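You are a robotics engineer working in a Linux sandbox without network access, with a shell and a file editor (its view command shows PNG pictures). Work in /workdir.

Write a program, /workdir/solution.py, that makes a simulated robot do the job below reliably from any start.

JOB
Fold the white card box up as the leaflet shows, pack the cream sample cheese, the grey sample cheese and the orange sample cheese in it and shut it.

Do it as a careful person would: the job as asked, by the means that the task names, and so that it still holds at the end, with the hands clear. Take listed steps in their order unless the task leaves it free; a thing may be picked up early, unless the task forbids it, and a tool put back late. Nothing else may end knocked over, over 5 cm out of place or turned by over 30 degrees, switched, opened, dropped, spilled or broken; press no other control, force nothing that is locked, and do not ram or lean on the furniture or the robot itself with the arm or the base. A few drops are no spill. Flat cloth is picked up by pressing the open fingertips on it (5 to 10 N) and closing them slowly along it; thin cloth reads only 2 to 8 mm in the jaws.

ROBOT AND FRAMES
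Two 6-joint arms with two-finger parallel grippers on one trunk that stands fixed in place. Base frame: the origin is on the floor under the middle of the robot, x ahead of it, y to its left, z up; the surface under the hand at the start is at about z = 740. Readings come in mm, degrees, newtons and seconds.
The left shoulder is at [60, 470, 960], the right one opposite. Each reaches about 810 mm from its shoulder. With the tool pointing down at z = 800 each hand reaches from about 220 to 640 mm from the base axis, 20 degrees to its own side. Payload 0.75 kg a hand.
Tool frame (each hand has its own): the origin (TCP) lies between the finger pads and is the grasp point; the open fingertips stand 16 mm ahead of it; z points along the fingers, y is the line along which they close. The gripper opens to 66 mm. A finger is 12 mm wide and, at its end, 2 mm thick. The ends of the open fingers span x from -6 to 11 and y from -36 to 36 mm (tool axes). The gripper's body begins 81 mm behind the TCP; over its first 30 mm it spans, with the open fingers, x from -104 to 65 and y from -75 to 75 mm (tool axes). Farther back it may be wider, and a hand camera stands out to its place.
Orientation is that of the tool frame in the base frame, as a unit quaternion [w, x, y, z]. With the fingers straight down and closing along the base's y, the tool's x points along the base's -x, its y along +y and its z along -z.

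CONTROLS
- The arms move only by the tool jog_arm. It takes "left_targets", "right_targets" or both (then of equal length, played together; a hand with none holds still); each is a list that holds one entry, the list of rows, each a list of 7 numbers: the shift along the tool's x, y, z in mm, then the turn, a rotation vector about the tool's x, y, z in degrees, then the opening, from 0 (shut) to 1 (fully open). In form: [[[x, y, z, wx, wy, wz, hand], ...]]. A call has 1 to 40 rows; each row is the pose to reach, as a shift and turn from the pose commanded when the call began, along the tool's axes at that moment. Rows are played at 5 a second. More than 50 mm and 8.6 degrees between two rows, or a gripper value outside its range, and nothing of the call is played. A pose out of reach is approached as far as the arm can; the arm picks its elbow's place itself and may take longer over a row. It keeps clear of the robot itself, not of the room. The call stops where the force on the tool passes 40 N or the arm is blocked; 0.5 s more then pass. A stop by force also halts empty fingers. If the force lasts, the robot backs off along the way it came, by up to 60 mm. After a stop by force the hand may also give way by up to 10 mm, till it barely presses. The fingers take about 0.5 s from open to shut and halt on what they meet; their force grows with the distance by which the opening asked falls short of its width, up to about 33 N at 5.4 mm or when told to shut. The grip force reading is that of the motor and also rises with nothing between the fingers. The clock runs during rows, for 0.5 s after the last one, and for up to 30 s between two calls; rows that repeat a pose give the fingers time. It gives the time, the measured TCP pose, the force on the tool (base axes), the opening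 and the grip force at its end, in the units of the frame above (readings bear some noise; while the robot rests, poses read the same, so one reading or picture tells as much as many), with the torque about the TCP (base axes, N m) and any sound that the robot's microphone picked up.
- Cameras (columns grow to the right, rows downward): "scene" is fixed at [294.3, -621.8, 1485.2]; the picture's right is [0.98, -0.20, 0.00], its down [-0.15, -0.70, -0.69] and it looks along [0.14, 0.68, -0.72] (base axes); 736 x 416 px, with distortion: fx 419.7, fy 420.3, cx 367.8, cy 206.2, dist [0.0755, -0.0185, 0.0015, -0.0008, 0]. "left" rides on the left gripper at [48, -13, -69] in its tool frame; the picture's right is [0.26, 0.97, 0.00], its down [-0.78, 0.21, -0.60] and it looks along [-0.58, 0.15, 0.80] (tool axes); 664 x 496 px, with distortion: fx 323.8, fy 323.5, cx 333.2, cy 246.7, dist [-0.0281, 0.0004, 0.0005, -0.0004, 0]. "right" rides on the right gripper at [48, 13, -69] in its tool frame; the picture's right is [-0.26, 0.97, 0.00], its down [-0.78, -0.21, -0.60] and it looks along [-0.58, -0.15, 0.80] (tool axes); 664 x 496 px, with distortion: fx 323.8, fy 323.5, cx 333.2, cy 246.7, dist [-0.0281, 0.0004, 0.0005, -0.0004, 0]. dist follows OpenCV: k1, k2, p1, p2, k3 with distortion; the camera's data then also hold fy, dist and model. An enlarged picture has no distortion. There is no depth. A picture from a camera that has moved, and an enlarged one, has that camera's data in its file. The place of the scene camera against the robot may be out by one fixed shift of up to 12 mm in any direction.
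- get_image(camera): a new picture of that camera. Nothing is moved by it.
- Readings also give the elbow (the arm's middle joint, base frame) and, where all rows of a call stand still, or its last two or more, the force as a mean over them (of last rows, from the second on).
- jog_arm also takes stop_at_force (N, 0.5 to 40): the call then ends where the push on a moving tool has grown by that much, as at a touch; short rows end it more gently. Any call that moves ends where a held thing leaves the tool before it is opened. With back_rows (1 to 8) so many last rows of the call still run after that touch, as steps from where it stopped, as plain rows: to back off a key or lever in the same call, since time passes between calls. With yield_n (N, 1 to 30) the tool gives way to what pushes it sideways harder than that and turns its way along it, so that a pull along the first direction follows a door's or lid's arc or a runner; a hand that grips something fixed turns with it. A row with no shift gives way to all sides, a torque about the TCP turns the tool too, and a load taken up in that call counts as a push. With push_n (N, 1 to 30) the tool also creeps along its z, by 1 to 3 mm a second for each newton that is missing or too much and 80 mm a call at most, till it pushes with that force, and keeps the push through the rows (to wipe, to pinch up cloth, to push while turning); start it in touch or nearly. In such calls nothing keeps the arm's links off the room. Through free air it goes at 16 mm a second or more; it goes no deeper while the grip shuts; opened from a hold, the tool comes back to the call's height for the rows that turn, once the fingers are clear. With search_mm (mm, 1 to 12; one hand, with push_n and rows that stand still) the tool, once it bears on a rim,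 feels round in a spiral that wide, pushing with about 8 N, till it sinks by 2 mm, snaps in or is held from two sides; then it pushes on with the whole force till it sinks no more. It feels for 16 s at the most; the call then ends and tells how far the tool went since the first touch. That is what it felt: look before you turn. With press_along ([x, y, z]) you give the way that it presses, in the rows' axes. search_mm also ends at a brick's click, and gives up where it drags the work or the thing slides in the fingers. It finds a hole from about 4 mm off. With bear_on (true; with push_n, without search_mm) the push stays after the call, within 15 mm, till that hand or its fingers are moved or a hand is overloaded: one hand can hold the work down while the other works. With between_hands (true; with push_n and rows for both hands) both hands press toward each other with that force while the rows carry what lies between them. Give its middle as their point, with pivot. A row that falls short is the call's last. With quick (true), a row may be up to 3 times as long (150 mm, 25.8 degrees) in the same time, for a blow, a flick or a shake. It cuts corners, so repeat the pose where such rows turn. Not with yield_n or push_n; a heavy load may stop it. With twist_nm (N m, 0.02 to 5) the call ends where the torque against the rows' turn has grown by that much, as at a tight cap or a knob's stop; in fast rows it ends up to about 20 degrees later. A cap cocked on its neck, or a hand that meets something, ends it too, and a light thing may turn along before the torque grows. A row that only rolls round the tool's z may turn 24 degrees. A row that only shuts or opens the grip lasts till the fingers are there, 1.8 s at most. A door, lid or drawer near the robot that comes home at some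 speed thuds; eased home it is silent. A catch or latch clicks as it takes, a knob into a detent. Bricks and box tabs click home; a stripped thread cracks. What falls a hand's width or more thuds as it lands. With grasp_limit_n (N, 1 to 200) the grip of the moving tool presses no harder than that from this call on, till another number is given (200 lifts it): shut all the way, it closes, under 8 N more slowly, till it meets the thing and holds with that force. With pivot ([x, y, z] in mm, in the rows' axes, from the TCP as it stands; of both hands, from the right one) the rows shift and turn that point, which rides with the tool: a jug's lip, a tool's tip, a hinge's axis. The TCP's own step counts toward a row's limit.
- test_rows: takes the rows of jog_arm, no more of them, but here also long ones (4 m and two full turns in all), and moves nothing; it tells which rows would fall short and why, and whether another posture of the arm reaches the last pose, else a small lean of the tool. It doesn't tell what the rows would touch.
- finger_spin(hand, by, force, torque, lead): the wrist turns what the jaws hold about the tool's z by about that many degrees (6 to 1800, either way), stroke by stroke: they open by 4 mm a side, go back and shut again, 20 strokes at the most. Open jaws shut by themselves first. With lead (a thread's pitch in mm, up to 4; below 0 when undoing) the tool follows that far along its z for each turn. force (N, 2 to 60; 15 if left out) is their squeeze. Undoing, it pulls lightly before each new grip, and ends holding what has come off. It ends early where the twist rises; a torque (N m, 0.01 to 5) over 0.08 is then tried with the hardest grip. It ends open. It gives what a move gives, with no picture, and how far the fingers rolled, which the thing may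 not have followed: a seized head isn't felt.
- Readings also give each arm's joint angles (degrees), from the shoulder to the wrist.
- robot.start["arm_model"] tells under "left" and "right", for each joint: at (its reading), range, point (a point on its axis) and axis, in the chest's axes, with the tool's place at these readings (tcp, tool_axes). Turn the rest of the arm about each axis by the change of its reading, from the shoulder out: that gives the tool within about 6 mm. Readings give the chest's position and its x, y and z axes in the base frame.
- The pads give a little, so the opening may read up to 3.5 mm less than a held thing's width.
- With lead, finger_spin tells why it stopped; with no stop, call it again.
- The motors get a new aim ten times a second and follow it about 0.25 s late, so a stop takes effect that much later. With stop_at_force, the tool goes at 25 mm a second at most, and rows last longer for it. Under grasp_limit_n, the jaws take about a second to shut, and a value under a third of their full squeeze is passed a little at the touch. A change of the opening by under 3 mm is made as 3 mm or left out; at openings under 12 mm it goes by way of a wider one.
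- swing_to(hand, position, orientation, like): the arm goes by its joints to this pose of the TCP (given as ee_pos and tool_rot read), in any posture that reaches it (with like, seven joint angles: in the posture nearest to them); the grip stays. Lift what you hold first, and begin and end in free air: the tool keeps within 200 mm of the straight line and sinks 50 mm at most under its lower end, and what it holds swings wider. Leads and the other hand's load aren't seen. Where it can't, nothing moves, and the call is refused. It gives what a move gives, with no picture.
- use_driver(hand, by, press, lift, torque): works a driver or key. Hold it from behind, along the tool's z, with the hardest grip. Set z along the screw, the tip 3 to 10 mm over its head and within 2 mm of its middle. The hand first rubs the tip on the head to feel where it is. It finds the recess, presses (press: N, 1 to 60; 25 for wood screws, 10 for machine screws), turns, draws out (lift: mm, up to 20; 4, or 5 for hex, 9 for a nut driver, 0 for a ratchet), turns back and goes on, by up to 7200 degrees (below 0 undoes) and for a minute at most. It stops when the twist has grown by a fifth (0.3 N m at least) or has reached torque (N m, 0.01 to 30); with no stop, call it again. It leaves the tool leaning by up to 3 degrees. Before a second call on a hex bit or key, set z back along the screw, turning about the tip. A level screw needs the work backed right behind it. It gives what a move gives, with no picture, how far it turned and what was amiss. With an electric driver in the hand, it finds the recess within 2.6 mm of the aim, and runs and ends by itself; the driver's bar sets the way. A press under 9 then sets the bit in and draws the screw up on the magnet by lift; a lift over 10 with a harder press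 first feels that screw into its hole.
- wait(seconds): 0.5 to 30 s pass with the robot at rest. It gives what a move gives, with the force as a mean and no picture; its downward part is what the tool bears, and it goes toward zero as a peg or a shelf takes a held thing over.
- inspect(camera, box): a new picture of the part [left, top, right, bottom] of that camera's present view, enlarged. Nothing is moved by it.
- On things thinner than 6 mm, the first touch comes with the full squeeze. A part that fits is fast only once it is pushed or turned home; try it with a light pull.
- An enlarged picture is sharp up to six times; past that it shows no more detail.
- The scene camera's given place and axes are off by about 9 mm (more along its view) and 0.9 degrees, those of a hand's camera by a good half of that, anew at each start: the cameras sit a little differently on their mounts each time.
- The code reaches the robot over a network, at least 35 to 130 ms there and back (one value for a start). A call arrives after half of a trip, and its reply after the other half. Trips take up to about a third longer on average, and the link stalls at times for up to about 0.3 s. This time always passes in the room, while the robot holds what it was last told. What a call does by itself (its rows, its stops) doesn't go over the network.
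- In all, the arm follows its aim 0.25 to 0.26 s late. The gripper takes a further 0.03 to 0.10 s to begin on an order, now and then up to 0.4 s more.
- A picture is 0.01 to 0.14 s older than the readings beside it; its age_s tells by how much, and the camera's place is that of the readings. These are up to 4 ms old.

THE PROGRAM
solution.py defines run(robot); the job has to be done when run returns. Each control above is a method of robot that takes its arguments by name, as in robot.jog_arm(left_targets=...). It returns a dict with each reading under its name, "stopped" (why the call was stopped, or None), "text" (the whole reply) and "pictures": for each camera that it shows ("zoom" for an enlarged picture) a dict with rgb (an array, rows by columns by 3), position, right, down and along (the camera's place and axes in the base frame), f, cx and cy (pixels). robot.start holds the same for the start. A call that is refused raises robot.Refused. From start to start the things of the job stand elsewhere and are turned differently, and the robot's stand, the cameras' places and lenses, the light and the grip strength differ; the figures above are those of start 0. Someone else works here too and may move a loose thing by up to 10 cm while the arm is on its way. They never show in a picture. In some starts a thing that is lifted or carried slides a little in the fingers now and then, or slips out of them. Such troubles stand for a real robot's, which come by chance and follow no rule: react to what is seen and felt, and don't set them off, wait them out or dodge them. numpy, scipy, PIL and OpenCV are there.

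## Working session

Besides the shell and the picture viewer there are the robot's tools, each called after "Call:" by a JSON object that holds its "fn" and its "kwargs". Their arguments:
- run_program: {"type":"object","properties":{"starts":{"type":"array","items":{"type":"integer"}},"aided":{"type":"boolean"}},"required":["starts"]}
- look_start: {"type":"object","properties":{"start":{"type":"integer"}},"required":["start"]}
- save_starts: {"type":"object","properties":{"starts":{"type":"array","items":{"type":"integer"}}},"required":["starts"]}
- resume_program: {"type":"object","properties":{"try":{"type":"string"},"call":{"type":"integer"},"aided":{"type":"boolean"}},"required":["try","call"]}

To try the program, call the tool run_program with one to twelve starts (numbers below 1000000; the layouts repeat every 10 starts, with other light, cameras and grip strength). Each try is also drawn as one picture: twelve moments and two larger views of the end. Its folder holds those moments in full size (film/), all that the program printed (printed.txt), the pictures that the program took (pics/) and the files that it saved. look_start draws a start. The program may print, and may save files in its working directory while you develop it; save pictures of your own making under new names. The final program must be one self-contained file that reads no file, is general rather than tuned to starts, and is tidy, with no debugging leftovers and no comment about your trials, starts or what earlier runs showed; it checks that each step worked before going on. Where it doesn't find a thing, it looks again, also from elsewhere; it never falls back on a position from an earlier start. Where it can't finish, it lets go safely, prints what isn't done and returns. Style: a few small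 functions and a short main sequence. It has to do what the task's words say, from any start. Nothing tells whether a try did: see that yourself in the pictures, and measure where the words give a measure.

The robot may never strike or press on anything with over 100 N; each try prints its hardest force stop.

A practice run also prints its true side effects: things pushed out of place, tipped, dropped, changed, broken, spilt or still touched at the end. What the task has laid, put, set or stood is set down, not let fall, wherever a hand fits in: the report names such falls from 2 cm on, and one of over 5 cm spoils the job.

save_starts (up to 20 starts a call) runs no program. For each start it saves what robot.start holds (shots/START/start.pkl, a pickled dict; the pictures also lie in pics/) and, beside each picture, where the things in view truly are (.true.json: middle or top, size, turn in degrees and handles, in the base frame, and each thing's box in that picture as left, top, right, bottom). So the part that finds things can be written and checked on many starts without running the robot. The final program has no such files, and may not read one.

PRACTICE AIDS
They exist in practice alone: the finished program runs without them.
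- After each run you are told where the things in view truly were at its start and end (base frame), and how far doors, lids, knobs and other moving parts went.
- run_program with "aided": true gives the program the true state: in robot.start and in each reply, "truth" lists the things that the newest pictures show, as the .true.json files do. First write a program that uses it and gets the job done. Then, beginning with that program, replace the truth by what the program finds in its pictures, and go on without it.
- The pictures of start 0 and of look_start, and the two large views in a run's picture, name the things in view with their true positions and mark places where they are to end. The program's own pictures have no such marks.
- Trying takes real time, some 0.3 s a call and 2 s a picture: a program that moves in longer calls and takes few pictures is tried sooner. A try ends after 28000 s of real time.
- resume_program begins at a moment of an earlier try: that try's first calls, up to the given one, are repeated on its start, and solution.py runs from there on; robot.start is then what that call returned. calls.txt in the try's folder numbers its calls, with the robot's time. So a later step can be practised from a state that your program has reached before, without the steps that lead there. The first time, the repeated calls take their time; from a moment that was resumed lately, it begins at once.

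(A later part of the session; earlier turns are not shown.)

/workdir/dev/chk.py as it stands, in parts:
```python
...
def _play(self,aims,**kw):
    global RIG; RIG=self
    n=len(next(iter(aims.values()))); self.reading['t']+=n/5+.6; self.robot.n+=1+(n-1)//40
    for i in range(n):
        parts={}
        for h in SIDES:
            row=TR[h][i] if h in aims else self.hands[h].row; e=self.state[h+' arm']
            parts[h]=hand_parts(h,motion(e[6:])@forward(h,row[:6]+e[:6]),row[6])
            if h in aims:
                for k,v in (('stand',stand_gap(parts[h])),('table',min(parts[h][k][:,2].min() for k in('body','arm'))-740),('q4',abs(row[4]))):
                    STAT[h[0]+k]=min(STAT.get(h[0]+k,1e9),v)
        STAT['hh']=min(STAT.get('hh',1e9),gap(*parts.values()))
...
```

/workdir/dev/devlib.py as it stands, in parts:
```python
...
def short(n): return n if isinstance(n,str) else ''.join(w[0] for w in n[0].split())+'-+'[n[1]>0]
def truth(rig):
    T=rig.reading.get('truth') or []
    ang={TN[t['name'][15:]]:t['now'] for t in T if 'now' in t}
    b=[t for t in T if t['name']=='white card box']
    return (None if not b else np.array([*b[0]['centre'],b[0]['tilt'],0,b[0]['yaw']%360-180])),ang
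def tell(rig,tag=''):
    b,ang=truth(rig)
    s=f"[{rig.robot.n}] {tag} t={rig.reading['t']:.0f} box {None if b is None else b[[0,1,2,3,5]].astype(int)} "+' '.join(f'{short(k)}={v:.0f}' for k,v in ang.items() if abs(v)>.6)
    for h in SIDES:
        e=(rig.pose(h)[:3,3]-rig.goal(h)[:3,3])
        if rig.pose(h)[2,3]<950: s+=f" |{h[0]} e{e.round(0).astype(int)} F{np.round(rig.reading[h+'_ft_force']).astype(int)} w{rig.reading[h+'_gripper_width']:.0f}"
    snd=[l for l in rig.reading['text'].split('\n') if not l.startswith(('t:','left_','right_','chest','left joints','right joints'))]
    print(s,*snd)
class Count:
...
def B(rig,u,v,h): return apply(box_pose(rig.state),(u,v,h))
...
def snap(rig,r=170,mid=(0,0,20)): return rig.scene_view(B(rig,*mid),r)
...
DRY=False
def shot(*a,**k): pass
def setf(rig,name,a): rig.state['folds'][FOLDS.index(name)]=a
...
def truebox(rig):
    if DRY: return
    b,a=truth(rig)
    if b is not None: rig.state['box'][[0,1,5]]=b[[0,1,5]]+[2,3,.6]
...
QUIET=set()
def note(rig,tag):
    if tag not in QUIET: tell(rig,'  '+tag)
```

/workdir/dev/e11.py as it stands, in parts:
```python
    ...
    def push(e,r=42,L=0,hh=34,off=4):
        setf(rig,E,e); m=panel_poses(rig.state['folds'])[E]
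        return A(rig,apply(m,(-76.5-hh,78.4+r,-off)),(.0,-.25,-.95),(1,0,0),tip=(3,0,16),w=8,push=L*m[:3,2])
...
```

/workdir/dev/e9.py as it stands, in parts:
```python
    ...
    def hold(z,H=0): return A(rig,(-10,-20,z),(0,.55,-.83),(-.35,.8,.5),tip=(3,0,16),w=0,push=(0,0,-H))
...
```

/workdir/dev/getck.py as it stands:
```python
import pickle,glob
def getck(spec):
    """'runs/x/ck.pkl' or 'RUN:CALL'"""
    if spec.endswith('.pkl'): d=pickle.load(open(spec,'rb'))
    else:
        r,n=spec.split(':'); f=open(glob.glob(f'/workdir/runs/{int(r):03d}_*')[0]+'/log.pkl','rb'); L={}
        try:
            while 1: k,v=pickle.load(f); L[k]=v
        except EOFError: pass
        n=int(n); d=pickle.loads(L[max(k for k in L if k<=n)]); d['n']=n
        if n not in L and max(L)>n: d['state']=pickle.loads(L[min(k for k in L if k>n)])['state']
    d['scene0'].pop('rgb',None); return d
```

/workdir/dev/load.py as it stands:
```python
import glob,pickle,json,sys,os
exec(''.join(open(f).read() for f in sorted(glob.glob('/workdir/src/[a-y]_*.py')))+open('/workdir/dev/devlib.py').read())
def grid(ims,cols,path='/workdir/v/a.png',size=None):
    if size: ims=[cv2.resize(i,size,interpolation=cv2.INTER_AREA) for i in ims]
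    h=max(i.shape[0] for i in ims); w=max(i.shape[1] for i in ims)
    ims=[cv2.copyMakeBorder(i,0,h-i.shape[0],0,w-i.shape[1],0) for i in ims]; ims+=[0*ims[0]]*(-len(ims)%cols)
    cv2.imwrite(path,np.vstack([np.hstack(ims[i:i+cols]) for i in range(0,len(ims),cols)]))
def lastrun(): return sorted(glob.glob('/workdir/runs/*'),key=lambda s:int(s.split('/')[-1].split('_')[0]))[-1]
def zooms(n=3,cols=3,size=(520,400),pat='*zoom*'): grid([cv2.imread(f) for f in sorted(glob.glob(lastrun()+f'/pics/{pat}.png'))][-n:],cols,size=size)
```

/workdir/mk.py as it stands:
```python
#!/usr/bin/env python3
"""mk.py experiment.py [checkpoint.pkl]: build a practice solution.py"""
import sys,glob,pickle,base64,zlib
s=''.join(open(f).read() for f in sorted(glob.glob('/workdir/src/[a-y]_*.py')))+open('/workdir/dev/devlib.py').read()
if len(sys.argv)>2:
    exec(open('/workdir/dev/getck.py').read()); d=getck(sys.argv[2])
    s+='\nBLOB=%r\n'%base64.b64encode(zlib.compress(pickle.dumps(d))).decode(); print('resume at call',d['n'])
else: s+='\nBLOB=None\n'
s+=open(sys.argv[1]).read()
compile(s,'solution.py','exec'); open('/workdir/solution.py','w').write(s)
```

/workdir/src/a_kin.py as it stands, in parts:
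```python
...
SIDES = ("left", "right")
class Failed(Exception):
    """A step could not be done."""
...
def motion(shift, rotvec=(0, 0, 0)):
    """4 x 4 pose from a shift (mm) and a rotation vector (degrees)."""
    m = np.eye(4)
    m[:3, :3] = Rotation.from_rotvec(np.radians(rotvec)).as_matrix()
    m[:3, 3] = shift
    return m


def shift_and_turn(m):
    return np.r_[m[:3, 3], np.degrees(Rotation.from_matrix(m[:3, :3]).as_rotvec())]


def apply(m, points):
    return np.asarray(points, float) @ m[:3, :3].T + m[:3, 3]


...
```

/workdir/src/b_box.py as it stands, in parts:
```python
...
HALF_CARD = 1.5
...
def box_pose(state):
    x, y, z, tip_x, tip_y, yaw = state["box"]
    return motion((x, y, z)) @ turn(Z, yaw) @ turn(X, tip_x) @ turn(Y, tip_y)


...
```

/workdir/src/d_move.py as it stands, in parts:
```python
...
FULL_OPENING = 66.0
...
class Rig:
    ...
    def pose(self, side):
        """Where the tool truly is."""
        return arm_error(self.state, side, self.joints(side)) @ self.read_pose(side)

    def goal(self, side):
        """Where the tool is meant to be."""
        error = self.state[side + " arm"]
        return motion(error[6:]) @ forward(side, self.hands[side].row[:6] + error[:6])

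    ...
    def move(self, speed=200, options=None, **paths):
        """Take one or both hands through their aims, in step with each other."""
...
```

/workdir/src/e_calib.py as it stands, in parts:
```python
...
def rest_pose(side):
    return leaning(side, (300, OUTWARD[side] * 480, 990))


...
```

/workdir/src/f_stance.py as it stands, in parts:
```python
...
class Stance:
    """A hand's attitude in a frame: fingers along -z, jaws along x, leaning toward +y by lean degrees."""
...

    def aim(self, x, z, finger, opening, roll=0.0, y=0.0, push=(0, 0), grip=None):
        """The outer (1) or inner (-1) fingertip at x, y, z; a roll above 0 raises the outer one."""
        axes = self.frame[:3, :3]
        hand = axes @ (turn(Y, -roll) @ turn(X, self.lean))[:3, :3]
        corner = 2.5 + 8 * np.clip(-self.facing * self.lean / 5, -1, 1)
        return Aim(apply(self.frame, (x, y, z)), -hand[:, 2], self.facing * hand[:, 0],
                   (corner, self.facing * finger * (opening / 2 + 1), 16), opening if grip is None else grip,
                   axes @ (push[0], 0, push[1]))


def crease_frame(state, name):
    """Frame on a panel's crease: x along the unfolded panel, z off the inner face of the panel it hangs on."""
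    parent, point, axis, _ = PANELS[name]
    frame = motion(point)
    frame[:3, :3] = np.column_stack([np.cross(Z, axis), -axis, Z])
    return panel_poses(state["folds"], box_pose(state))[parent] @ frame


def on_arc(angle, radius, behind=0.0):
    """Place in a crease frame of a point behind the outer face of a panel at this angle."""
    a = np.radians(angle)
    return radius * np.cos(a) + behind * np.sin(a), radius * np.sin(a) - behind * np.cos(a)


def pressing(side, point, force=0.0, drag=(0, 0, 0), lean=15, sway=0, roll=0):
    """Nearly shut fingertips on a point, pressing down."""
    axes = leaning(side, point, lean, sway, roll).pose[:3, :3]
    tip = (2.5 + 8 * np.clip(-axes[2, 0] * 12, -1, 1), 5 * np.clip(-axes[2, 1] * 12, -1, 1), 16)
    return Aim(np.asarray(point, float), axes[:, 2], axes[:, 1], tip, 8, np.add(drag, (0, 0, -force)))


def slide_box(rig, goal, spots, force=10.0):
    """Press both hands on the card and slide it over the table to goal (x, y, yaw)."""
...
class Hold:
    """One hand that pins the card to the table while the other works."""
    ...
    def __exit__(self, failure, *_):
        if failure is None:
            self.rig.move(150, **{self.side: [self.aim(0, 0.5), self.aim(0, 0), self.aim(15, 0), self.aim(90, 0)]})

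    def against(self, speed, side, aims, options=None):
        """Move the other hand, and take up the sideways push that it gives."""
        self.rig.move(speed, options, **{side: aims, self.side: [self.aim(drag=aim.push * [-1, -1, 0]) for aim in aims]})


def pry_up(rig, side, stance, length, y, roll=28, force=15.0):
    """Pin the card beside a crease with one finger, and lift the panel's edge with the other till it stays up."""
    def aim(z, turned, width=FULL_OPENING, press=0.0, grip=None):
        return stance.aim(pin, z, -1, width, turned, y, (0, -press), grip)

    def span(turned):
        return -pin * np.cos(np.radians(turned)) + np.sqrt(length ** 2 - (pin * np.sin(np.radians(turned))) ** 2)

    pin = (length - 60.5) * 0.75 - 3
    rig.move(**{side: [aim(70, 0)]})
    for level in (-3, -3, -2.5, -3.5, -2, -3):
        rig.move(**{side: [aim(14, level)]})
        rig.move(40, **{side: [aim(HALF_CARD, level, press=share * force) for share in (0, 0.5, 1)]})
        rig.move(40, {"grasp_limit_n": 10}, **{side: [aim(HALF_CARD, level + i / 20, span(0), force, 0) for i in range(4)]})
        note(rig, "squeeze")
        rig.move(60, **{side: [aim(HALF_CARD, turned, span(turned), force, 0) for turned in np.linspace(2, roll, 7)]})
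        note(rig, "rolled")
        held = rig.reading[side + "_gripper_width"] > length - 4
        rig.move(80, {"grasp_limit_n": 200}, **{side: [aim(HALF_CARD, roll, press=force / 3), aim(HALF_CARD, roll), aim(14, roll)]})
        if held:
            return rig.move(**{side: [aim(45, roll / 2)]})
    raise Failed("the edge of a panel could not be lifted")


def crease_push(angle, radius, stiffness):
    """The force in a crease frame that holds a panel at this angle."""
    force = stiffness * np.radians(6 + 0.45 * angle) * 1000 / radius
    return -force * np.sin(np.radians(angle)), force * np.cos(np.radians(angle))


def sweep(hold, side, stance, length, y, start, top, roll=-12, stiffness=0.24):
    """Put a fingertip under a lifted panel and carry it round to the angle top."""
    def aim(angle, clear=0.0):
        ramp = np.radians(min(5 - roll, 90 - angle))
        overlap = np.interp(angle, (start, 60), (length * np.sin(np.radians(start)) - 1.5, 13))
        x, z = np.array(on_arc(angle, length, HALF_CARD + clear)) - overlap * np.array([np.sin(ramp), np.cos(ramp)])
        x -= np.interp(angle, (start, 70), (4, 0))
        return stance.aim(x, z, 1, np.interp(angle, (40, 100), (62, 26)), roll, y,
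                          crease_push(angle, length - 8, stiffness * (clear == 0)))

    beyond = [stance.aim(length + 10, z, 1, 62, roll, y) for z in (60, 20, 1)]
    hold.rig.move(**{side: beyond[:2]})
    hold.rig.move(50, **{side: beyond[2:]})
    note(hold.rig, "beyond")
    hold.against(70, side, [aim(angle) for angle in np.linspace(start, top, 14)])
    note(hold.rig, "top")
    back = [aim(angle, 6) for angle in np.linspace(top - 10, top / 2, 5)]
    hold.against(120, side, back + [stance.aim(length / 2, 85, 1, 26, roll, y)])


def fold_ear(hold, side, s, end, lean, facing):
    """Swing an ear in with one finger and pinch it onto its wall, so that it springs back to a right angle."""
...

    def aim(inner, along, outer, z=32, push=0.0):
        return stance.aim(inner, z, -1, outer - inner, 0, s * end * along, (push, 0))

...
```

View /workdir/v/a.png

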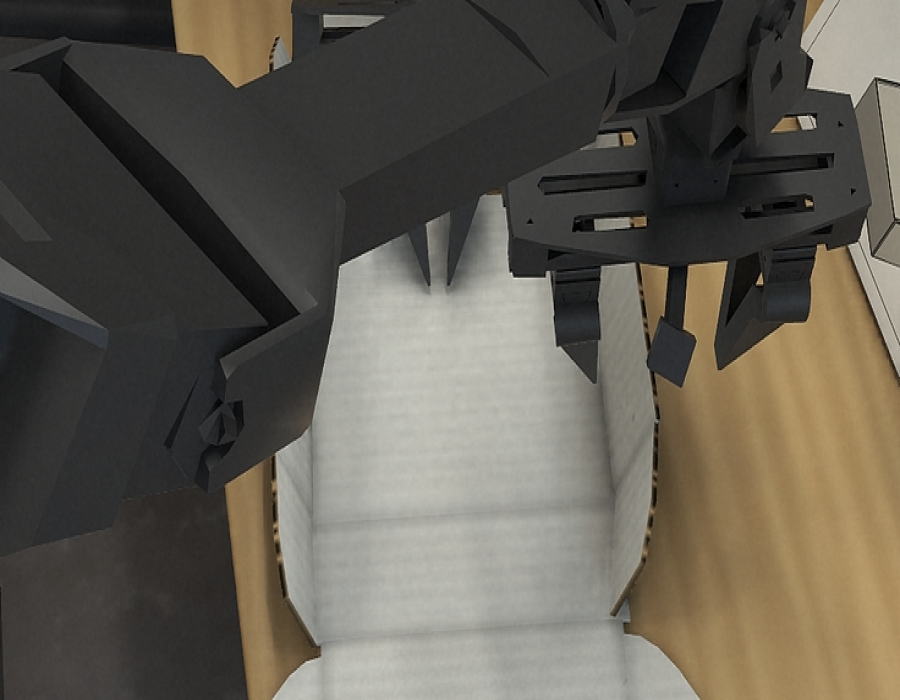

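```bash
cd /workdir && python3 - <<'EOF'
s=open('src/f_stance.py').read()
s=s.replace("y=0.0, push=(0, 0), grip=None):","y=0.0, push=(0, 0, 0), grip=None):").replace("axes @ (push[0], 0, push[1]))","axes @ push)")
a=s.index('def pry_up'); b=s.index('def crease_push')
s=s[:a]+'''def pry_up(hold, side, stance, length, y, roll=28, force=16.0):
    """Pin the card beside a crease with one finger, and lift the panel's edge with the other till it stays up."""
    def aim(z, turned, width=FULL_OPENING, press=0.0, grip=None):
        return stance.aim(pin, z, -1, width, turned, y, (0 if grip is None else -2, 0, -press), grip)

    def span(turned):
        return -pin * np.cos(np.radians(turned)) + np.sqrt(length ** 2 - (pin * np.sin(np.radians(turned))) ** 2)

    rig, pin = hold.rig, max(length - 62, -16)
    rig.move(**{side: [aim(70, 0)]})
    for level in (-2.3, -2.3, -3, -1.7, -3, -2.3):
        rig.move(**{side: [aim(14, level)]})
        rig.move(40, **{side: [aim(HALF_CARD, level, press=share * force) for share in (0, 0.5, 1)]})
        tipnote(rig, "down", side, stance)
        hold.against(40, side, [aim(HALF_CARD, level - i / 20, span(0), force, 0) for i in range(4)], {"grasp_limit_n": 12})
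        tipnote(rig, "squeeze", side, stance)
        hold.against(60, side, [aim(HALF_CARD, turned, span(turned), force, 0) for turned in np.linspace(2, roll, 7)])
        tipnote(rig, "rolled", side, stance)
        held = rig.reading[side + "_gripper_width"] > length - 4
        hold.against(80, side, [aim(HALF_CARD, roll, press=force / 3), aim(HALF_CARD, roll), aim(14, roll)], {"grasp_limit_n": 200})
        if held:
            return rig.move(**{side: [aim(45, roll / 2)]})
    raise Failed("the edge of a panel could not be lifted")


'''+s[b:]
s=s.replace("return -force * np.sin(np.radians(angle)), force * np.cos(np.radians(angle))","return -force * np.sin(np.radians(angle)), 0, force * np.cos(np.radians(angle))")
a=s.index('    def aim(inner, along')
s=s[:a]+'''    def aim(inner, along, z, outer, push=(0, 0)):
        return stance.aim(inner, z, -1, outer - inner, 0, s * end * along, (push[0], s * end * push[1], 0))

    hold.rig.move(**{side: [aim(33, 46, 90, 41), aim(33, 46, 29, 41)]})
    hold.against(80, side, [aim(22, 46, 31, 38), aim(4, 43, 40, 36, (-0.6, -0.3)), aim(-15, 31, 47, 34, (-0.6, -1))])
    note(hold.rig, "60")
    hold.against(80, side, [aim(-27, 10, 49, 33, (0, -1.6)), aim(-24, -13, 45, 33, (1, -1.8)), aim(-13, -30, 35, 30, (2, -1.4))])
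    note(hold.rig, "swung")
    hold.against(60, side, [aim(-6, -34, 30, 18), aim(2, -36, 29, 6), aim(2, -36.2, 29, 4), aim(2, -36.4, 29, 4)], {"grasp_limit_n": 12})
    note(hold.rig, "pinched")
    hold.against(120, side, [aim(-13, -30, 35, 30), aim(-24, -10, 45, 33), aim(-27, 16, 49, 33), aim(-27, 22, 90, 33)], {"grasp_limit_n": 200})
'''
open('src/f_stance.py','w').write(s)
EOF
cat >> dev/devlib.py <<'EOF'
def tipnote(rig,tag,h,st):
    if tag in QUIET: return
    if DRY: return tell(rig,tag)
    w=rig.reading[h+'_gripper_width']; M=np.linalg.inv(st.frame)@rig.pose(h); c=st.aim(0,0,1,0).tip[0]; f=st.facing; b,a=truth(rig)
    print(f'  [{rig.robot.n}] {tag} w={w:.1f} F={rig.reading[h+"_finger_force"]}',apply(M,(c,-f*w/2,16))[[0,2]].round(1),apply(M,(c,f*w/2,16))[[0,2]].round(1),None if b is None else b[[0,1,5]],' '.join(f'{short(k)}={v:.0f}' for k,v in a.items() if abs(v)>1.5))
EOF
cat > dev/e16.py <<'EOF'
def main(rig):
    slide_box(rig,(398,-75,0),{'left':(0,110),'right':(0,-130)}); tell(rig,'slid'); truebox(rig)
    rig.move(right=[pressing('right',B(rig,0,-150,90))])
    with Hold(rig,'left',(0,35),35,-1) as hold:
        tell(rig,'hold'); truebox(rig)
        pry_up(hold,'right',Stance(crease_frame(rig.state,('side',1)),4,-1),49.5,-50); truebox(rig)
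        sweep(hold,'right',Stance(crease_frame(rig.state,('side',1)),30,-1),49.5,-50,12,137); setf(rig,('side',1),70); tell(rig,'far up'); truebox(rig)
        pry_up(hold,'right',Stance(crease_frame(rig.state,('side',-1)),0,1),49.5,50); truebox(rig)
        sweep(hold,'right',Stance(crease_frame(rig.state,('side',-1)),-8,1),49.5,52,12,137); setf(rig,('side',-1),70); tell(rig,'near up'); truebox(rig)
        for s in (-1,1):
            fold_ear(hold,'right',s,-1,10,-s); setf(rig,('back ear',s),90); tell(rig,'ear'); truebox(rig)
QUIET|={'beyond'}
EOF
python3 dev/chk.py dev/e16.py 23:40 | sed 's/|[lr].f. [a-z+-]*:-*.//g' | grep "=.*=\|FAIL" ; ./mk.py dev/e16.py 23:40
```

```text
slid         t=81 rq4=24
down         t=94 hh=23    
squeeze      t=95 hh=23    
rolled       t=97 hh=1  
  top        t=107 hh=1  
down         t=113 hh=17    
squeeze      t=114 hh=17    
rolled       t=116 hh=1  
  top        t=125 rstand=17 rq4=26 hh=1  
resume at call 40
```

```bash
cd /workdir && sed -i "s/('side',1)),4,-1)/('side',1)),4,1)/; s/('side',1)),30,-1)/('side',1)),30,1)/; s/('side',-1)),0,1)/('side',-1)),0,-1)/; s/('side',-1)),-8,1)/('side',-1)),-8,-1)/; s/10,-s)/10,s)/; s/rig.move(right=\[pressing('right',B(rig,0,-150,90))\])/rig.move(right=[Stance(box_pose(rig.state),5,1).aim(0,90,0,8,0,-120)])/" dev/e16.py
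python3 - <<'EOF'
s=open('/workdir/dev/chk.py').read()
s=s.replace("('q4',abs(row[4])))","('q4',abs(row[4])),('q5',175-abs(row[5])),('q3',175-abs(row[3])),('q1',90-row[1]))")
open('/workdir/dev/chk.py','w').write(s)
EOF
cat > dev/ck <<'EOF'
#!/bin/bash
python3 /workdir/dev/chk.py "$@" | sed 's/|[lr].f. [a-z+,:0-9-]*//g' | grep "=.*=\|FAIL\||"
EOF
chmod +x dev/ck; dev/ck dev/e16.py 23:40
```

```text
slid         t=81 rq4=24
rolled       t=100 rq5=13 hh=23  
  top        t=110 rq5=14 hh=23  
down         t=116 rq5=27    
squeeze      t=117 rq5=27    
rolled       t=119 hh=23  
  top        t=128 rstand=17 rq4=26 rq5=14 hh=23  
near up      t=130 rq5=22  
```

```bash
cd /workdir && sed -i "s/(0,35),35,-1/(0,45),35,-1/; s/(398,-75,0)/(400,-75,0)/" dev/e16.py && ./mk.py dev/e16.py 23:40
```

```text
resume at call 40
```

Call:
{"fn": "resume_program", "kwargs": {"try": "023_start0", "call": 40, "aided": true}}

```text
start 0: the program ran to its end; ended at 176 s after 55 calls; force stops 0; side effects: none; picture: runs/027_start0/film.png
truly, at the start (base frame, mm): white card box middle [449.0, 17.0, 741.0], turned 172.0 degrees; cream sample cheese middle [337.0, 265.0, 759.0], turned 144.0 degrees; white card box inside top [448.0, 15.0, 743.0], turned 172.0 degrees; grey sample cheese middle [674.0, 209.0, 758.0], turned 148.0 degrees; orange sample cheese middle [491.0, 255.0, 757.0], turned -140.0 degrees; white card box right back ear middle [334.0, -74.0, 741.0], turned to 0.0 degrees (shut 90.0, open 0.0); white card box back wall middle [434.0, -89.0, 741.0], turned to -0.0 degrees (shut 90.0, open 0.0); white card box right side middle [348.0, 31.0, 741.0], turned to -0.0 degrees (shut 90.0, open 0.0); white card box right lid wing middle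 [330.0, -179.0, 741.0], turned to 0.0 degrees (shut 90.0, open 0.0); white card box lid middle [420.0, -189.0, 741.0], turned to 0.0 degrees (shut 90.0, open 0.0); white card box left back ear middle [534.0, -102.0, 741.0], turned to 0.0 degrees (shut 90.0, open 0.0); white card box inner wall middle [471.0, 177.0, 741.0], turned to 0.0 degrees (shut 90.0, open 0.0); white card box right front ear middle [363.0, 137.0, 741.0], turned to -0.0 degrees (shut 90.0, open 0.0); white card box left lid wing middle [510.0, -204.0, 741.0], turned to 0.0 degrees (shut 90.0, open 0.0); white card box wall top middle [467.0, 149.0, 741.0], turned to -0.0 degrees (shut 90.0, open 0.0); white card box left side middle [549.0, 3.0, 741.0], turned to -0.0 degrees (shut 90.0, open 0.0)
truly, at the end (base frame, mm): white card box middle [401.0, -77.0, 742.0], turned 175.0 degrees; cream sample cheese middle [337.0, 265.0, 759.0], turned 144.0 degrees; white card box inside top [401.0, -79.0, 743.0], turned 175.0 degrees; grey sample cheese middle [674.0, 209.0, 758.0], turned 148.0 degrees; orange sample cheese middle [491.0, 255.0, 757.0], turned -140.0 degrees; white card box left back ear middle [469.0, -187.0, 768.0], turned to 20.0 degrees (shut 90.0, open 0.0); white card box front wall middle [410.0, 29.0, 742.0], turned to 0.0 degrees (shut 90.0, open 0.0); white card box right side middle [317.0, -70.0, 765.0], turned to 69.3 degrees (shut 90.0, open 0.0); white card box right front ear middle [325.0, 37.0, 764.0], turned to -0.5 degrees (shut 90.0, open 0.0); white card box left side middle [487.0, -84.0, 765.0], turned to 68.8 degrees (shut 90.0, open 0.0); white card box wall top middle [413.0, 57.0, 742.0], turned to 0.6 degrees (shut 90.0, open 0.0); white card box back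 wall middle [393.0, -183.0, 741.0], turned to -0.0 degrees (shut 90.0, open 0.0); white card box left front ear middle [496.0, 23.0, 764.0], turned to -1.0 degrees (shut 90.0, open 0.0); white card box inner wall middle [415.0, 84.0, 742.0], turned to -0.0 degrees (shut 90.0, open 0.0); white card box left lid wing middle [474.0, -294.0, 742.0], turned to 0.5 degrees (shut 90.0, open 0.0); white card box lid middle [384.0, -284.0, 741.0], turned to 0.0 degrees (shut 90.0, open 0.0)
truly, parts that move: white card box right back ear turns from 90 (shut) to 0 (open) degrees: 0 at the start, -4.3 to 11.4 on the way, 11.4 at the end; white card box back wall turns from 90 (shut) to 0 (open) degrees: -0 at the start, -0.1 to 0.2 on the way, -0 at the end; white card box right side turns from 90 (shut) to 0 (open) degrees: -0 at the start, -0 to 137.5 on the way, 69.3 at the end; white card box right lid wing turns from 90 (shut) to 0 (open) degrees: 0 at the start, 0 to 0.2 on the way, 0.2 at the end; white card box lid turns from 90 (shut) to 0 (open) degrees: 0 at the start, -0.2 to 0.1 on the way, 0 at the end; white card box left back ear turns from 90 (shut) to 0 (open) degrees: 0 at the start, -1.9 to 44.1 on the way, 20 at the end; white card box inner wall turns from 90 (shut) to 0 (open) degrees: 0 at the start, 0 to 0 on the way, -0 at the end; white card box right front ear turns from 90 (shut) to 0 (open) degrees: -0 at the start, -4.4 to 0.1 on the way, -0.5 at the end
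-2.] 
  [56] squeeze w=59.8 F=10.0 [-9.3  1.9] [50.5 -0.3] [404. -74.  -2.] 
  [57] rolled w=41.4 F=0.1 [-10.2   2.7] [26.9 21.1] [403. -75.  -3.] s+=5
  [60] down w=64.1 F=0.0 [-10.2   2.2] [53.8 -0.5] [403. -75.  -3.] s+=5
  [61] squeeze w=58.8 F=8.7 [-7.4  2.2] [51.4 -0.2] [404. -75.  -3.] s+=5
  [62] rolled w=46.0 F=7.4 [-4.1  3.3] [36.8 24.1] [400. -76.  -5.] s+=35
[67]   top t=128 box [399 -77 741   0  -6] s+=136 be+=-2 rim=1 fe+=-2 |l e[-2 -1 -1] F[-9  5 22] w9 |r e[-3  0  2] F[14  4  0] w27
[68] far up t=130 box [399 -77 741   0  -6] rim=1 s+=69 be+=-1 fe+=-1 |l e[-2 -1 -1] F[-5  6 20] w9 |r e[ 0 -1  0] F[-2 -1 -6] w26
  [71] down w=66.0 F=0.0 [-11.2   2. ] [54.8 -0.4] [399. -77.  -6.] s+=69
  [72] squeeze w=59.6 F=9.9 [-11.2   2. ] [48.3 -0.5] [399. -77.  -6.] s+=69
  [73] rolled w=37.4 F=0.1 [-11.4   3. ] [22.3 19.2] [399. -77.  -6.] s+=69
  [76] down w=66.0 F=0.0 [-10.8   1.6] [55.1 -0.9] [399. -77.  -6.] s+=69
  [77] squeeze w=58.8 F=9.6 [-10.5   1.7] [48.3 -0.5] [399. -77.  -6.] s+=69
  [78] rolled w=55.6 F=9.5 [-10.5   2.7] [39.  27.8] [399. -77.  -6.] s-=37 s+=69
[83]   top t=155 box [401 -76 741   0  -5] s-=138 be-=-4 fe-=-4 rim=1 s+=68 fe+=-1 be+=-1 |l e[-1  0 -1] F[ 5  2 17] w8 |r e[ 5 -3  1] F[-11  -8  10] w27
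[84] near up t=157 box [401 -76 741   0  -5] rim=1 s-=69 s+=68 fe+=-1 be+=-1 |l e[-1  0 -1] F[-2  2 21] w8 |r e[-1  1  2] F[-1 -1 -6] w26
[86]   60 t=160 box [401 -76 741   0  -5] be-=11 rim=1 s-=82 s+=68 fe+=-1 |l e[-1  0 -1] F[ 2  0 18] w8 |r e[0 1 0] F[-6 -6  2] w49
[87]   swung t=162 box [401 -77 741   0  -5] s-=69 be-=11 rim=1 s+=68 fe+=-1 be+=-1 |l e[-1  0 -1] F[-6  6 20] w8 |r e[-8  5  0] F[-6 -9  3] w43
[88]   pinched t=164 box [401 -77 741   0  -5] s-=70 be-=11 rim=1 s+=68 fe+=-1 be+=-1 |l e[-1  0 -1] F[ 4 -2 20] w8 |r e[-1  0  0] F[-5 -6  2] w22
[89] ear t=165 box [401 -77 741   0  -5] rim=1 be-=11 s-=69 s+=68 fe+=-1 |l e[-1  0 -1] F[ 3 -2 20] w8 |r e[1 2 4] F[ 1  3 -5] w58
[91]   60 t=169 box [401 -77 741   0  -5] be+=44 rim=1 s-=69 s+=86 fe+=-1 |l e[-1  0 -1] F[-6  7 20] w8 |r e[-3  1  1] F[11  5 -4] w49
[92]   swung t=171 box [401 -77 741   0  -5] s+=69 be+=20 rim=1 s-=69 fe+=-1 be-=11 |l e[-1  0 -1] F[ 7 -2 18] w8 |r e[ 3 -1 -1] F[-12  -9   2] w43
[93]   pinched t=172 box [401 -77 741   0  -5] s+=72 be+=20 rim=1 s-=69 fe+=-1 be-=11 |l e[-1  0 -1] F[-4  4 18] w8 |r e[ 1  0 -2] F[-1 -2  1] w22
[94] ear t=174 box [401 -77 741   0  -5] be+=20 s-=69 s+=69 fe+=-1 |l e[-1  0 -1] F[ 2 -2 18] w8 |r e[ 0 -2  1] F[-1  0 -6] w60
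```

```bash
cd /workdir && python3 - <<'EOF'
s=open('src/f_stance.py').read()
a=s.index('    hold.rig.move(**{side: [aim(33, 46, 90')
s=s[:a]+'''    hold.rig.move(**{side: [aim(33, 50, 75, 41), aim(33, 50, 17, 41)]})
    hold.against(80, side, [aim(20, 50, 18, 38), aim(-5, 45, 20, 34, (-0.8, -0.4)), aim(-25, 30, 23, 32, (-0.7, -1.2))])
    note(hold.rig, "60")
    hold.against(80, side, [aim(-35, 9, 25, 31, (0, -2)), aim(-31, -12, 24, 32, (1.2, -2.2)), aim(-19, -25, 22, 24, (2.4, -1.7))])
    note(hold.rig, "swung")
    hold.against(60, side, [aim(-8, -30, 22, 14), aim(1, -32, 22, 4), aim(1, -32.2, 22, 3), aim(1, -32.4, 22, 3)], {"grasp_limit_n": 12})
    note(hold.rig, "pinched")
    hold.against(120, side, [aim(-19, -25, 22, 26), aim(-31, -8, 26, 32), aim(-33, 20, 32, 31), aim(-30, 30, 80, 31)], {"grasp_limit_n": 200})
'''
open('src/f_stance.py','w').write(s)
s=open('dev/devlib.py').read()
s=s.replace("""if abs(v)>.6)
    for h in SIDES:""","""if abs(v-LAST.get(k,0))>1.5); LAST.update(ang)
    for h in SIDES:""").replace("def tell(rig","LAST={}\ndef tell(rig")
s=s.replace("if rig.pose(h)[2,3]<950:","if rig.pose(h)[2,3]<950 and (h,e.round(0).tolist())!=LAST.get(h):").replace("""_gripper_width']:.0f}"
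""","""_gripper_width']:.0f}"
        LAST[h]=(h,e.round(0).tolist())
""")
open('dev/devlib.py','w').write(s)
EOF
cat > dev/e17.py <<'EOF'
def held(rig,h,*a,**k):
    H=Hold(rig,h,*a,**k); H.stance.frame[:3,3]+=apply(rig.goal(h),H.aim().tip)-H.stance.frame[:3,3]; return H
def main(rig):
    hold=held(rig,'left',(0,45),35,-1); truebox(rig)
    for s in (-1,1):
        fold_ear(hold,'right',s,-1,42,s); setf(rig,('back ear',s),90); tell(rig,'ear'); truebox(rig)
    hold.__exit__(None)
    rig.move(left=[Stance(box_pose(rig.state),-40,1).aim(0,90,0,8,0,130)])
    with Hold(rig,'right',(0,-20),35,1) as hold:
        tell(rig,'hold'); truebox(rig)
        for s in (-1,1):
            fold_ear(hold,'left',s,1,42,s); setf(rig,('front ear',s),90); tell(rig,'ear'); truebox(rig)
        shot(rig); rig.move(left=[Stance(box_pose(rig.state),-15,1).aim(0,90,0,8,0,200)]); snap(rig)
EOF
dev/ck dev/e17.py 27:84; ./mk.py dev/e17.py 27:84
```

```text
  60         t=162 rstand=9 rq4=19 rq5=17  
  swung      t=164 rq4=29  
  pinched    t=165 rq4=29  
ear          t=167 rq4=29  
hold         t=192 rq4=28   |r.body be+:4,be-:4
  60         t=195 rq4=28   |r.body be+:4,be-:4
  swung      t=197 rq4=28   |r.body be+:4,be-:4
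  pinched    t=198 lq4=30 rq4=28   |r.body be+:4,be-:4
ear          t=200 lq4=30 rq4=28   |r.body be+:4,be-:4
  60         t=204 lq1=29 rq4=28   |r.body be+:4,be-:4
  swung      t=205 lq1=27 rq4=28   |r.body be+:4,be-:4
  pinched    t=207 lq1=26 rq4=28     |r.body be+:4,be-:4
ear          t=209 lq1=27 rq4=28   |r.body be+:4,be-:4
resume at call 84
```

```bash
cd /workdir && sed -i "s/(0,-20),35,1/(0,-25),20,1/" dev/e17.py && python3 - <<'EOF'
s=open('dev/e17.py').read()
s=s.replace("    hold=held(","""    if not DRY:
        import re
        for y in (-100,-200,-260,-320,-400):
          for z in (750,790):
            P=[Stance(motion((x,y,z)),5,1).aim(0,0,0,8).pose for x in np.linspace(330,135,40)]; back=np.linalg.inv(rig.hands['right'].command)
            t=rig.robot._r.test_rows(right_targets=[[[*shift_and_turn(back@p).tolist(),.12] for p in P]])['text']; m=re.findall(r'\\(row (\\d+): ([^;]*)',t)
            print(y,z,[(330-5*(int(a)-1),b[-30:]) for a,b in m[:1]],end=';')
        print()
    hold=held(""",1)
open('dev/e17.py','w').write(s)
EOF
dev/ck dev/e17.py 27:84 | tail -9; ./mk.py dev/e17.py 27:84
```

```text
  swung      t=164 rq4=29  
  pinched    t=165 rq4=29  
ear          t=167 rq4=29  
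  pinched    t=199 lq4=30  
ear          t=201 lq4=30  
  60         t=204 lq1=29  
  swung      t=206 lq1=27  
  pinched    t=207 lq1=26    
ear          t=209 lq1=27  
resume at call 84
```

Call:
{"fn": "resume_program", "kwargs": {"try": "027_start0", "call": 84, "aided": true}}

```text
start 0: the program ran to its end; ended at 209 s after 37 calls; force stops 0; side effects: none; picture: runs/028_start0/film.png
truly, at the start (base frame, mm): white card box middle [449.0, 17.0, 741.0], turned 172.0 degrees; cream sample cheese middle [337.0, 265.0, 759.0], turned 144.0 degrees; white card box inside top [448.0, 15.0, 743.0], turned 172.0 degrees; grey sample cheese middle [674.0, 209.0, 758.0], turned 148.0 degrees; orange sample cheese middle [491.0, 255.0, 757.0], turned -140.0 degrees; white card box right back ear middle [334.0, -74.0, 741.0], turned to 0.0 degrees (shut 90.0, open 0.0); white card box back wall middle [434.0, -89.0, 741.0], turned to -0.0 degrees (shut 90.0, open 0.0); white card box right side middle [348.0, 31.0, 741.0], turned to -0.0 degrees (shut 90.0, open 0.0); white card box right lid wing middle [330.0, -179.0, 741.0], turned to 0.0 degrees (shut 90.0, open 0.0); white card box lid middle [420.0, -189.0, 741.0], turned to 0.0 degrees (shut 90.0, open 0.0); white card box left back ear middle [534.0, -102.0, 741.0], turned to 0.0 degrees (shut 90.0, open 0.0); white card box inner wall middle [471.0, 177.0, 741.0], turned to 0.0 degrees (shut 90.0, open 0.0); white card box right front ear middle [363.0, 137.0, 741.0], turned to -0.0 degrees (shut 90.0, open 0.0); white card box left lid wing middle [510.0, -204.0, 741.0], turned to 0.0 degrees (shut 90.0, open 0.0); white card box wall top middle [467.0, 149.0, 741.0],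 turned to -0.0 degrees (shut 90.0, open 0.0); white card box left side middle [549.0, 3.0, 741.0], turned to -0.0 degrees (shut 90.0, open 0.0)
truly, at the end (base frame, mm): white card box middle [402.0, -78.0, 741.0], turned 175.0 degrees; cream sample cheese middle [337.0, 265.0, 759.0], turned 144.0 degrees; white card box inside top [402.0, -79.0, 743.0], turned 175.0 degrees; grey sample cheese middle [674.0, 209.0, 758.0], turned 148.0 degrees; orange sample cheese middle [491.0, 255.0, 757.0], turned -140.0 degrees; white card box right back ear middle [334.0, -152.0, 775.0], turned to 86.0 degrees (shut 90.0, open 0.0); white card box inner wall middle [415.0, 84.0, 742.0], turned to -0.0 degrees (shut 90.0, open 0.0); white card box left back ear middle [456.0, -165.0, 775.0], turned to 80.4 degrees (shut 90.0, open 0.0); white card box right side middle [316.0, -70.0, 764.0], turned to 66.2 degrees (shut 90.0, open 0.0); white card box wall top middle [413.0, 56.0, 742.0], turned to 0.6 degrees (shut 90.0, open 0.0); white card box left side middle [488.0, -85.0, 764.0], turned to 66.2 degrees (shut 90.0, open 0.0); white card box back wall middle [393.0, -183.0, 742.0], turned to 0.0 degrees (shut 90.0, open 0.0); white card box right front ear middle [349.0, 7.0, 776.0], turned to 87.0 degrees (shut 90.0, open 0.0); white card box front wall middle [411.0, 28.0, 742.0], turned to 0.0 degrees (shut 90.0, open 0.0); white card box left front ear middle [469.0, 1.0, 776.0], turned to 79.3 degrees (shut 90.0, open 0.0); white card box lid middle [384.0, -284.0, 742.0], turned to -0.0 degrees (shut 90.0, open 0.0)
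truly, parts that move: white card box right back ear turns from 90 (shut) to 0 (open) degrees: 0 at the start, -4.3 to 164 on the way, 86 at the end; white card box back wall turns from 90 (shut) to 0 (open) degrees: -0 at the start, -0.1 to 0.2 on the way, 0 at the end; white card box right side turns from 90 (shut) to 0 (open) degrees: -0 at the start, -0 to 137.5 on the way, 66.2 at the end; white card box right lid wing turns from 90 (shut) to 0 (open) degrees: 0 at the start, 0 to 0.2 on the way, 0.2 at the end; white card box lid turns from 90 (shut) to 0 (open) degrees: 0 at the start, -0.2 to 0.1 on the way, -0 at the end; white card box left back ear turns from 90 (shut) to 0 (open) degrees: 0 at the start, -1.9 to 157.6 on the way, 80.4 at the end; white card box inner wall turns from 90 (shut) to 0 (open) degrees: 0 at the start, 0 to 0 on the way, -0 at the end; white card box right front ear turns from 90 (shut) to 0 (open) degrees: -0 at the start, -4.4 to 162.6 on the way, 87 at the end
-100 750 [(215, "rm would meet the robot's body")];-100 790 [(210, "rm would meet the robot's body")];-200 750 [(215, "rm would meet the robot's body")];-200 790 [(210, "rm would meet the robot's body")];-260 750 [(215, "rm would meet the robot's body")];-260 790 [(210, "rm would meet the robot's body")];-320 750 [(215, "rm would meet the robot's body")];-320 790 [(210, "rm would meet the robot's body")];-400 750 [(235, "rm would meet the robot's body")];-400 790 [(230, "rm would meet the robot's body")];
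[86]   60 t=163 box [401 -76 741   0  -5] be-=66 s-=79 s+=68 |l e[-1  0 -1] F[-6  7 19] w8 |r e[0 0 0] F[-7 -5  4] w57
[87]   swung t=165 box [401 -77 741   0  -5] be-=154 s-=61 |r e[-10   5   2] F[-5 -6  5] w43
[88]   pinched t=166 box [401 -77 741   0  -5] be-=164 s-=71 |r e[-1  1 -1] F[-6 -5  6] w21
[89] ear t=168 box [401 -76 741   0  -5] be-=86 s-=65 |r e[-1 -1  4] F[ 6  5 -6] w63
[91]   60 t=172 box [401 -76 741   0  -5] be+=69 s+=76 |r e[-1  2  2] F[12  2 -8] w57
[92]   swung t=174 box [401 -77 741   0  -5] be+=145 s+=64 |r e[ 4 -3  1] F[-10  -5   4] w43
[93]   pinched t=175 box [401 -76 741   0  -5] be+=158 s+=68 |r e[ 2 -4 -1] F[-6 -5  4] w26
[94] ear t=177 box [401 -76 741   0  -5] be+=80 s+=64 |r e[-2  0  1] F[10  5 -6] w63
[98] hold t=189 box [402 -77 741   0  -5]  |l e[-2  0  0] F[ 8 -8 -5] w9 |r e[-2  1  0] F[ 2  2 18] w8
[100]   60 t=192 box [402 -77 741   0  -5] fe-=58 s-=82 |l e[ 1  1 -1] F[-8  9  5] w57 |r e[-1  0  0] F[ 4  2 18] w8
[101]   swung t=194 box [402 -77 741   0  -5] fe-=162 s-=61 |l e[-14  -6  -1] F[-6 10  4] w43 |r e[-1  1  0] F[-3  0 21] w8
[102]   pinched t=195 box [402 -77 741   0  -5] s-=68 |l e[-1 -2 -2] F[-2  4  4] w24 |r e[-2  1  0] F[-1 -2 19] w8
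[103] ear t=197 box [402 -77 741   0  -5] fe-=87 s-=66 |l e[0 2 1] F[ 7 -8 -7] w63
[105]   60 t=201 box [402 -77 741   0  -5] fe+=66 s+=75 |l e[-4 -2 -5] F[16 -9 -7] w56
[106]   swung t=202 box [402 -77 741   0  -5] fe+=143 s+=64 |l e[ 6  3 -2] F[-15  14   4] w43 |r e[-2  0  0] F[ 8  2 19] w8
[107]   pinched t=204 box [402 -77 741   0  -5] fe+=156 s+=70 |l e[ 3  4 -4] F[-10  11   4] w26 |r e[-2  1  0] F[ 0  1 17] w8
[108] ear t=206 box [402 -77 741   0  -5] fe+=79 s+=66 |l e[-1  2 -2] F[ 14 -10  -6] w63
```

```bash
cd /workdir && python3 - <<'EOF'
s=open('src/f_stance.py').read()
s=s.replace('''    def aim(inner, along, z, outer, push=(0, 0)):
        return stance.aim(inner, z, -1, outer - inner, 0, s * end * along, (push[0], s * end * push[1], 0))''','''    def aim(inner, along, z, outer, push=(0, 0), grip=None):
        return stance.aim(inner, z, -1, outer - inner, 0, s * end * along, (push[0], s * end * push[1], 0), grip)''')
s=s.replace('''[aim(-8, -30, 22, 14), aim(1, -32, 22, 4), aim(1, -32.2, 22, 3), aim(1, -32.4, 22, 3)], {"grasp_limit_n": 12})''','''[aim(-10, -30, 22, 16), aim(-3, -32, 22, 9)] + [aim(-1, -32, 22, 6)] * 2)''')
s=s.replace('''aim(-30, 30, 80, 31)], {"grasp_limit_n": 200})''','''aim(-30, 30, 80, 31)])''')
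s=s.replace("def sweep(hold, side, stance, length, y, start, top, roll=-12, stiffness=0.24):","def sweep(hold, side, stance, length, y, start, top, roll=-12, stiffness=0.24, curl=0.0):")
s=s.replace("np.array(on_arc(angle, length, HALF_CARD + clear))","np.array(on_arc(angle, length - curl * (angle / top) ** 2, HALF_CARD + clear))")
s=s.replace("back + [stance.aim(length / 2, 85, 1, 26, roll, y)])","back + [stance.aim(length * 0.8, length + 35, 1, 26, roll, y)])")
s+='''

def on_roll(wall, curl, radius):
    """Place in the front crease's frame of a point on the inner wall's outer face."""
    return np.sum([on_arc(wall, 49), on_arc(wall + curl / 2, 7), on_arc(wall + curl, radius, HALF_CARD)], axis=0)


def raise_front(hold, stance):
    """One finger carries the front wall up and turns its inner panel over; the other comes down behind the wall."""
    path = [stance.aim(105, 110, -1, 12, -50), stance.aim(115, 30, -1, 12, -50), stance.aim(85, 30, -1, 12, -50)]
    hold.rig.move(left=path)
    for wall, curl, radius, opening, tilt, push in (
        (45, 20, 18, 12, 50, (-1.5, 0.7)), (60, 25, 18, 12, 48, (-2, 0.2)), (75, 32, 18, 20, 45, (-2.5, -0.3)),
        (88, 42, 18, 35, 40, (-2.8, -1)), (92, 65, 20, 42, 35, (-2.5, -2.5)), (92, 90, 24, 42, 28, (-1.5, -4)),
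        (92, 110, 28, 40, 24, (0, -4)),
    ):
        hold.against(60, "left", [stance.aim(*on_roll(wall, curl, radius), -1, opening, -tilt, 0, (push[0], 0, push[1]))])
        note(hold.rig, f"{wall} {curl}")


def lock_front(rig, stance):
    for curl, tilt in ((125, 15), (140, 8), (160, 6), (172, 6)):
        x, z = on_roll(90, curl, 31)
        rig.move(40, left=[stance.aim(x, z, -1, (2 - x) / np.cos(np.radians(tilt)), -tilt, 0, (0, 0, -4 * np.cos(np.radians(curl - 90))))])
        note(rig, f"{curl}")
    rig.move(40, left=[stance.aim(-8.5, 18, -1, 10, -6, grip=0)] * 4)
    note(rig, "pinch")
    rig.move(80, left=[stance.aim(-18, 20, -1, 30, -6), stance.aim(-18, 90, -1, 30, -6)])
'''
open('src/f_stance.py','w').write(s)
s=open('dev/e17.py').read()
open('dev/devlib.py','a').write(s[:s.index('def main')])
EOF
cat > dev/e18.py <<'EOF'
def main(rig):
    hold=held(rig,'right',(0,-25),20,1); truebox(rig)
    pry_up(hold,'left',Stance(crease_frame(rig.state,'rim'),-15,1),54.1,-12,roll=30); tell(rig,'pried'); truebox(rig)
    st=Stance(crease_frame(rig.state,'front'),0,1)
    sweep(hold,'left',st,103,0,4,82,roll=-15,stiffness=.17,curl=9); tell(rig,'swept'); truebox(rig)
    st=Stance(crease_frame(rig.state,'front'),0,1)
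    raise_front(hold,st); setf(rig,'front',90); setf(rig,'rim',55); setf(rig,'inner',55); shot(rig)
    hold.__exit__(None); rig.move(right=[rest_pose('right')]); snap(rig,130)
    lock_front(rig,st); tell(rig,'done'); rig.move(left=[rest_pose('left')]); snap(rig,130)
EOF
dev/ck dev/e18.py 28:109; ./mk.py dev/e18.py 28:109; tail -n 4 runs/028_start0/calls.txt
```

```text
FAILED the left hand cannot reach [433.  65. 774.]
resume at call 109
118 205.7 s jog_arm
119 207.3 s jog_arm
120 207.4 s inspect
121 209.3 s jog_arm
```

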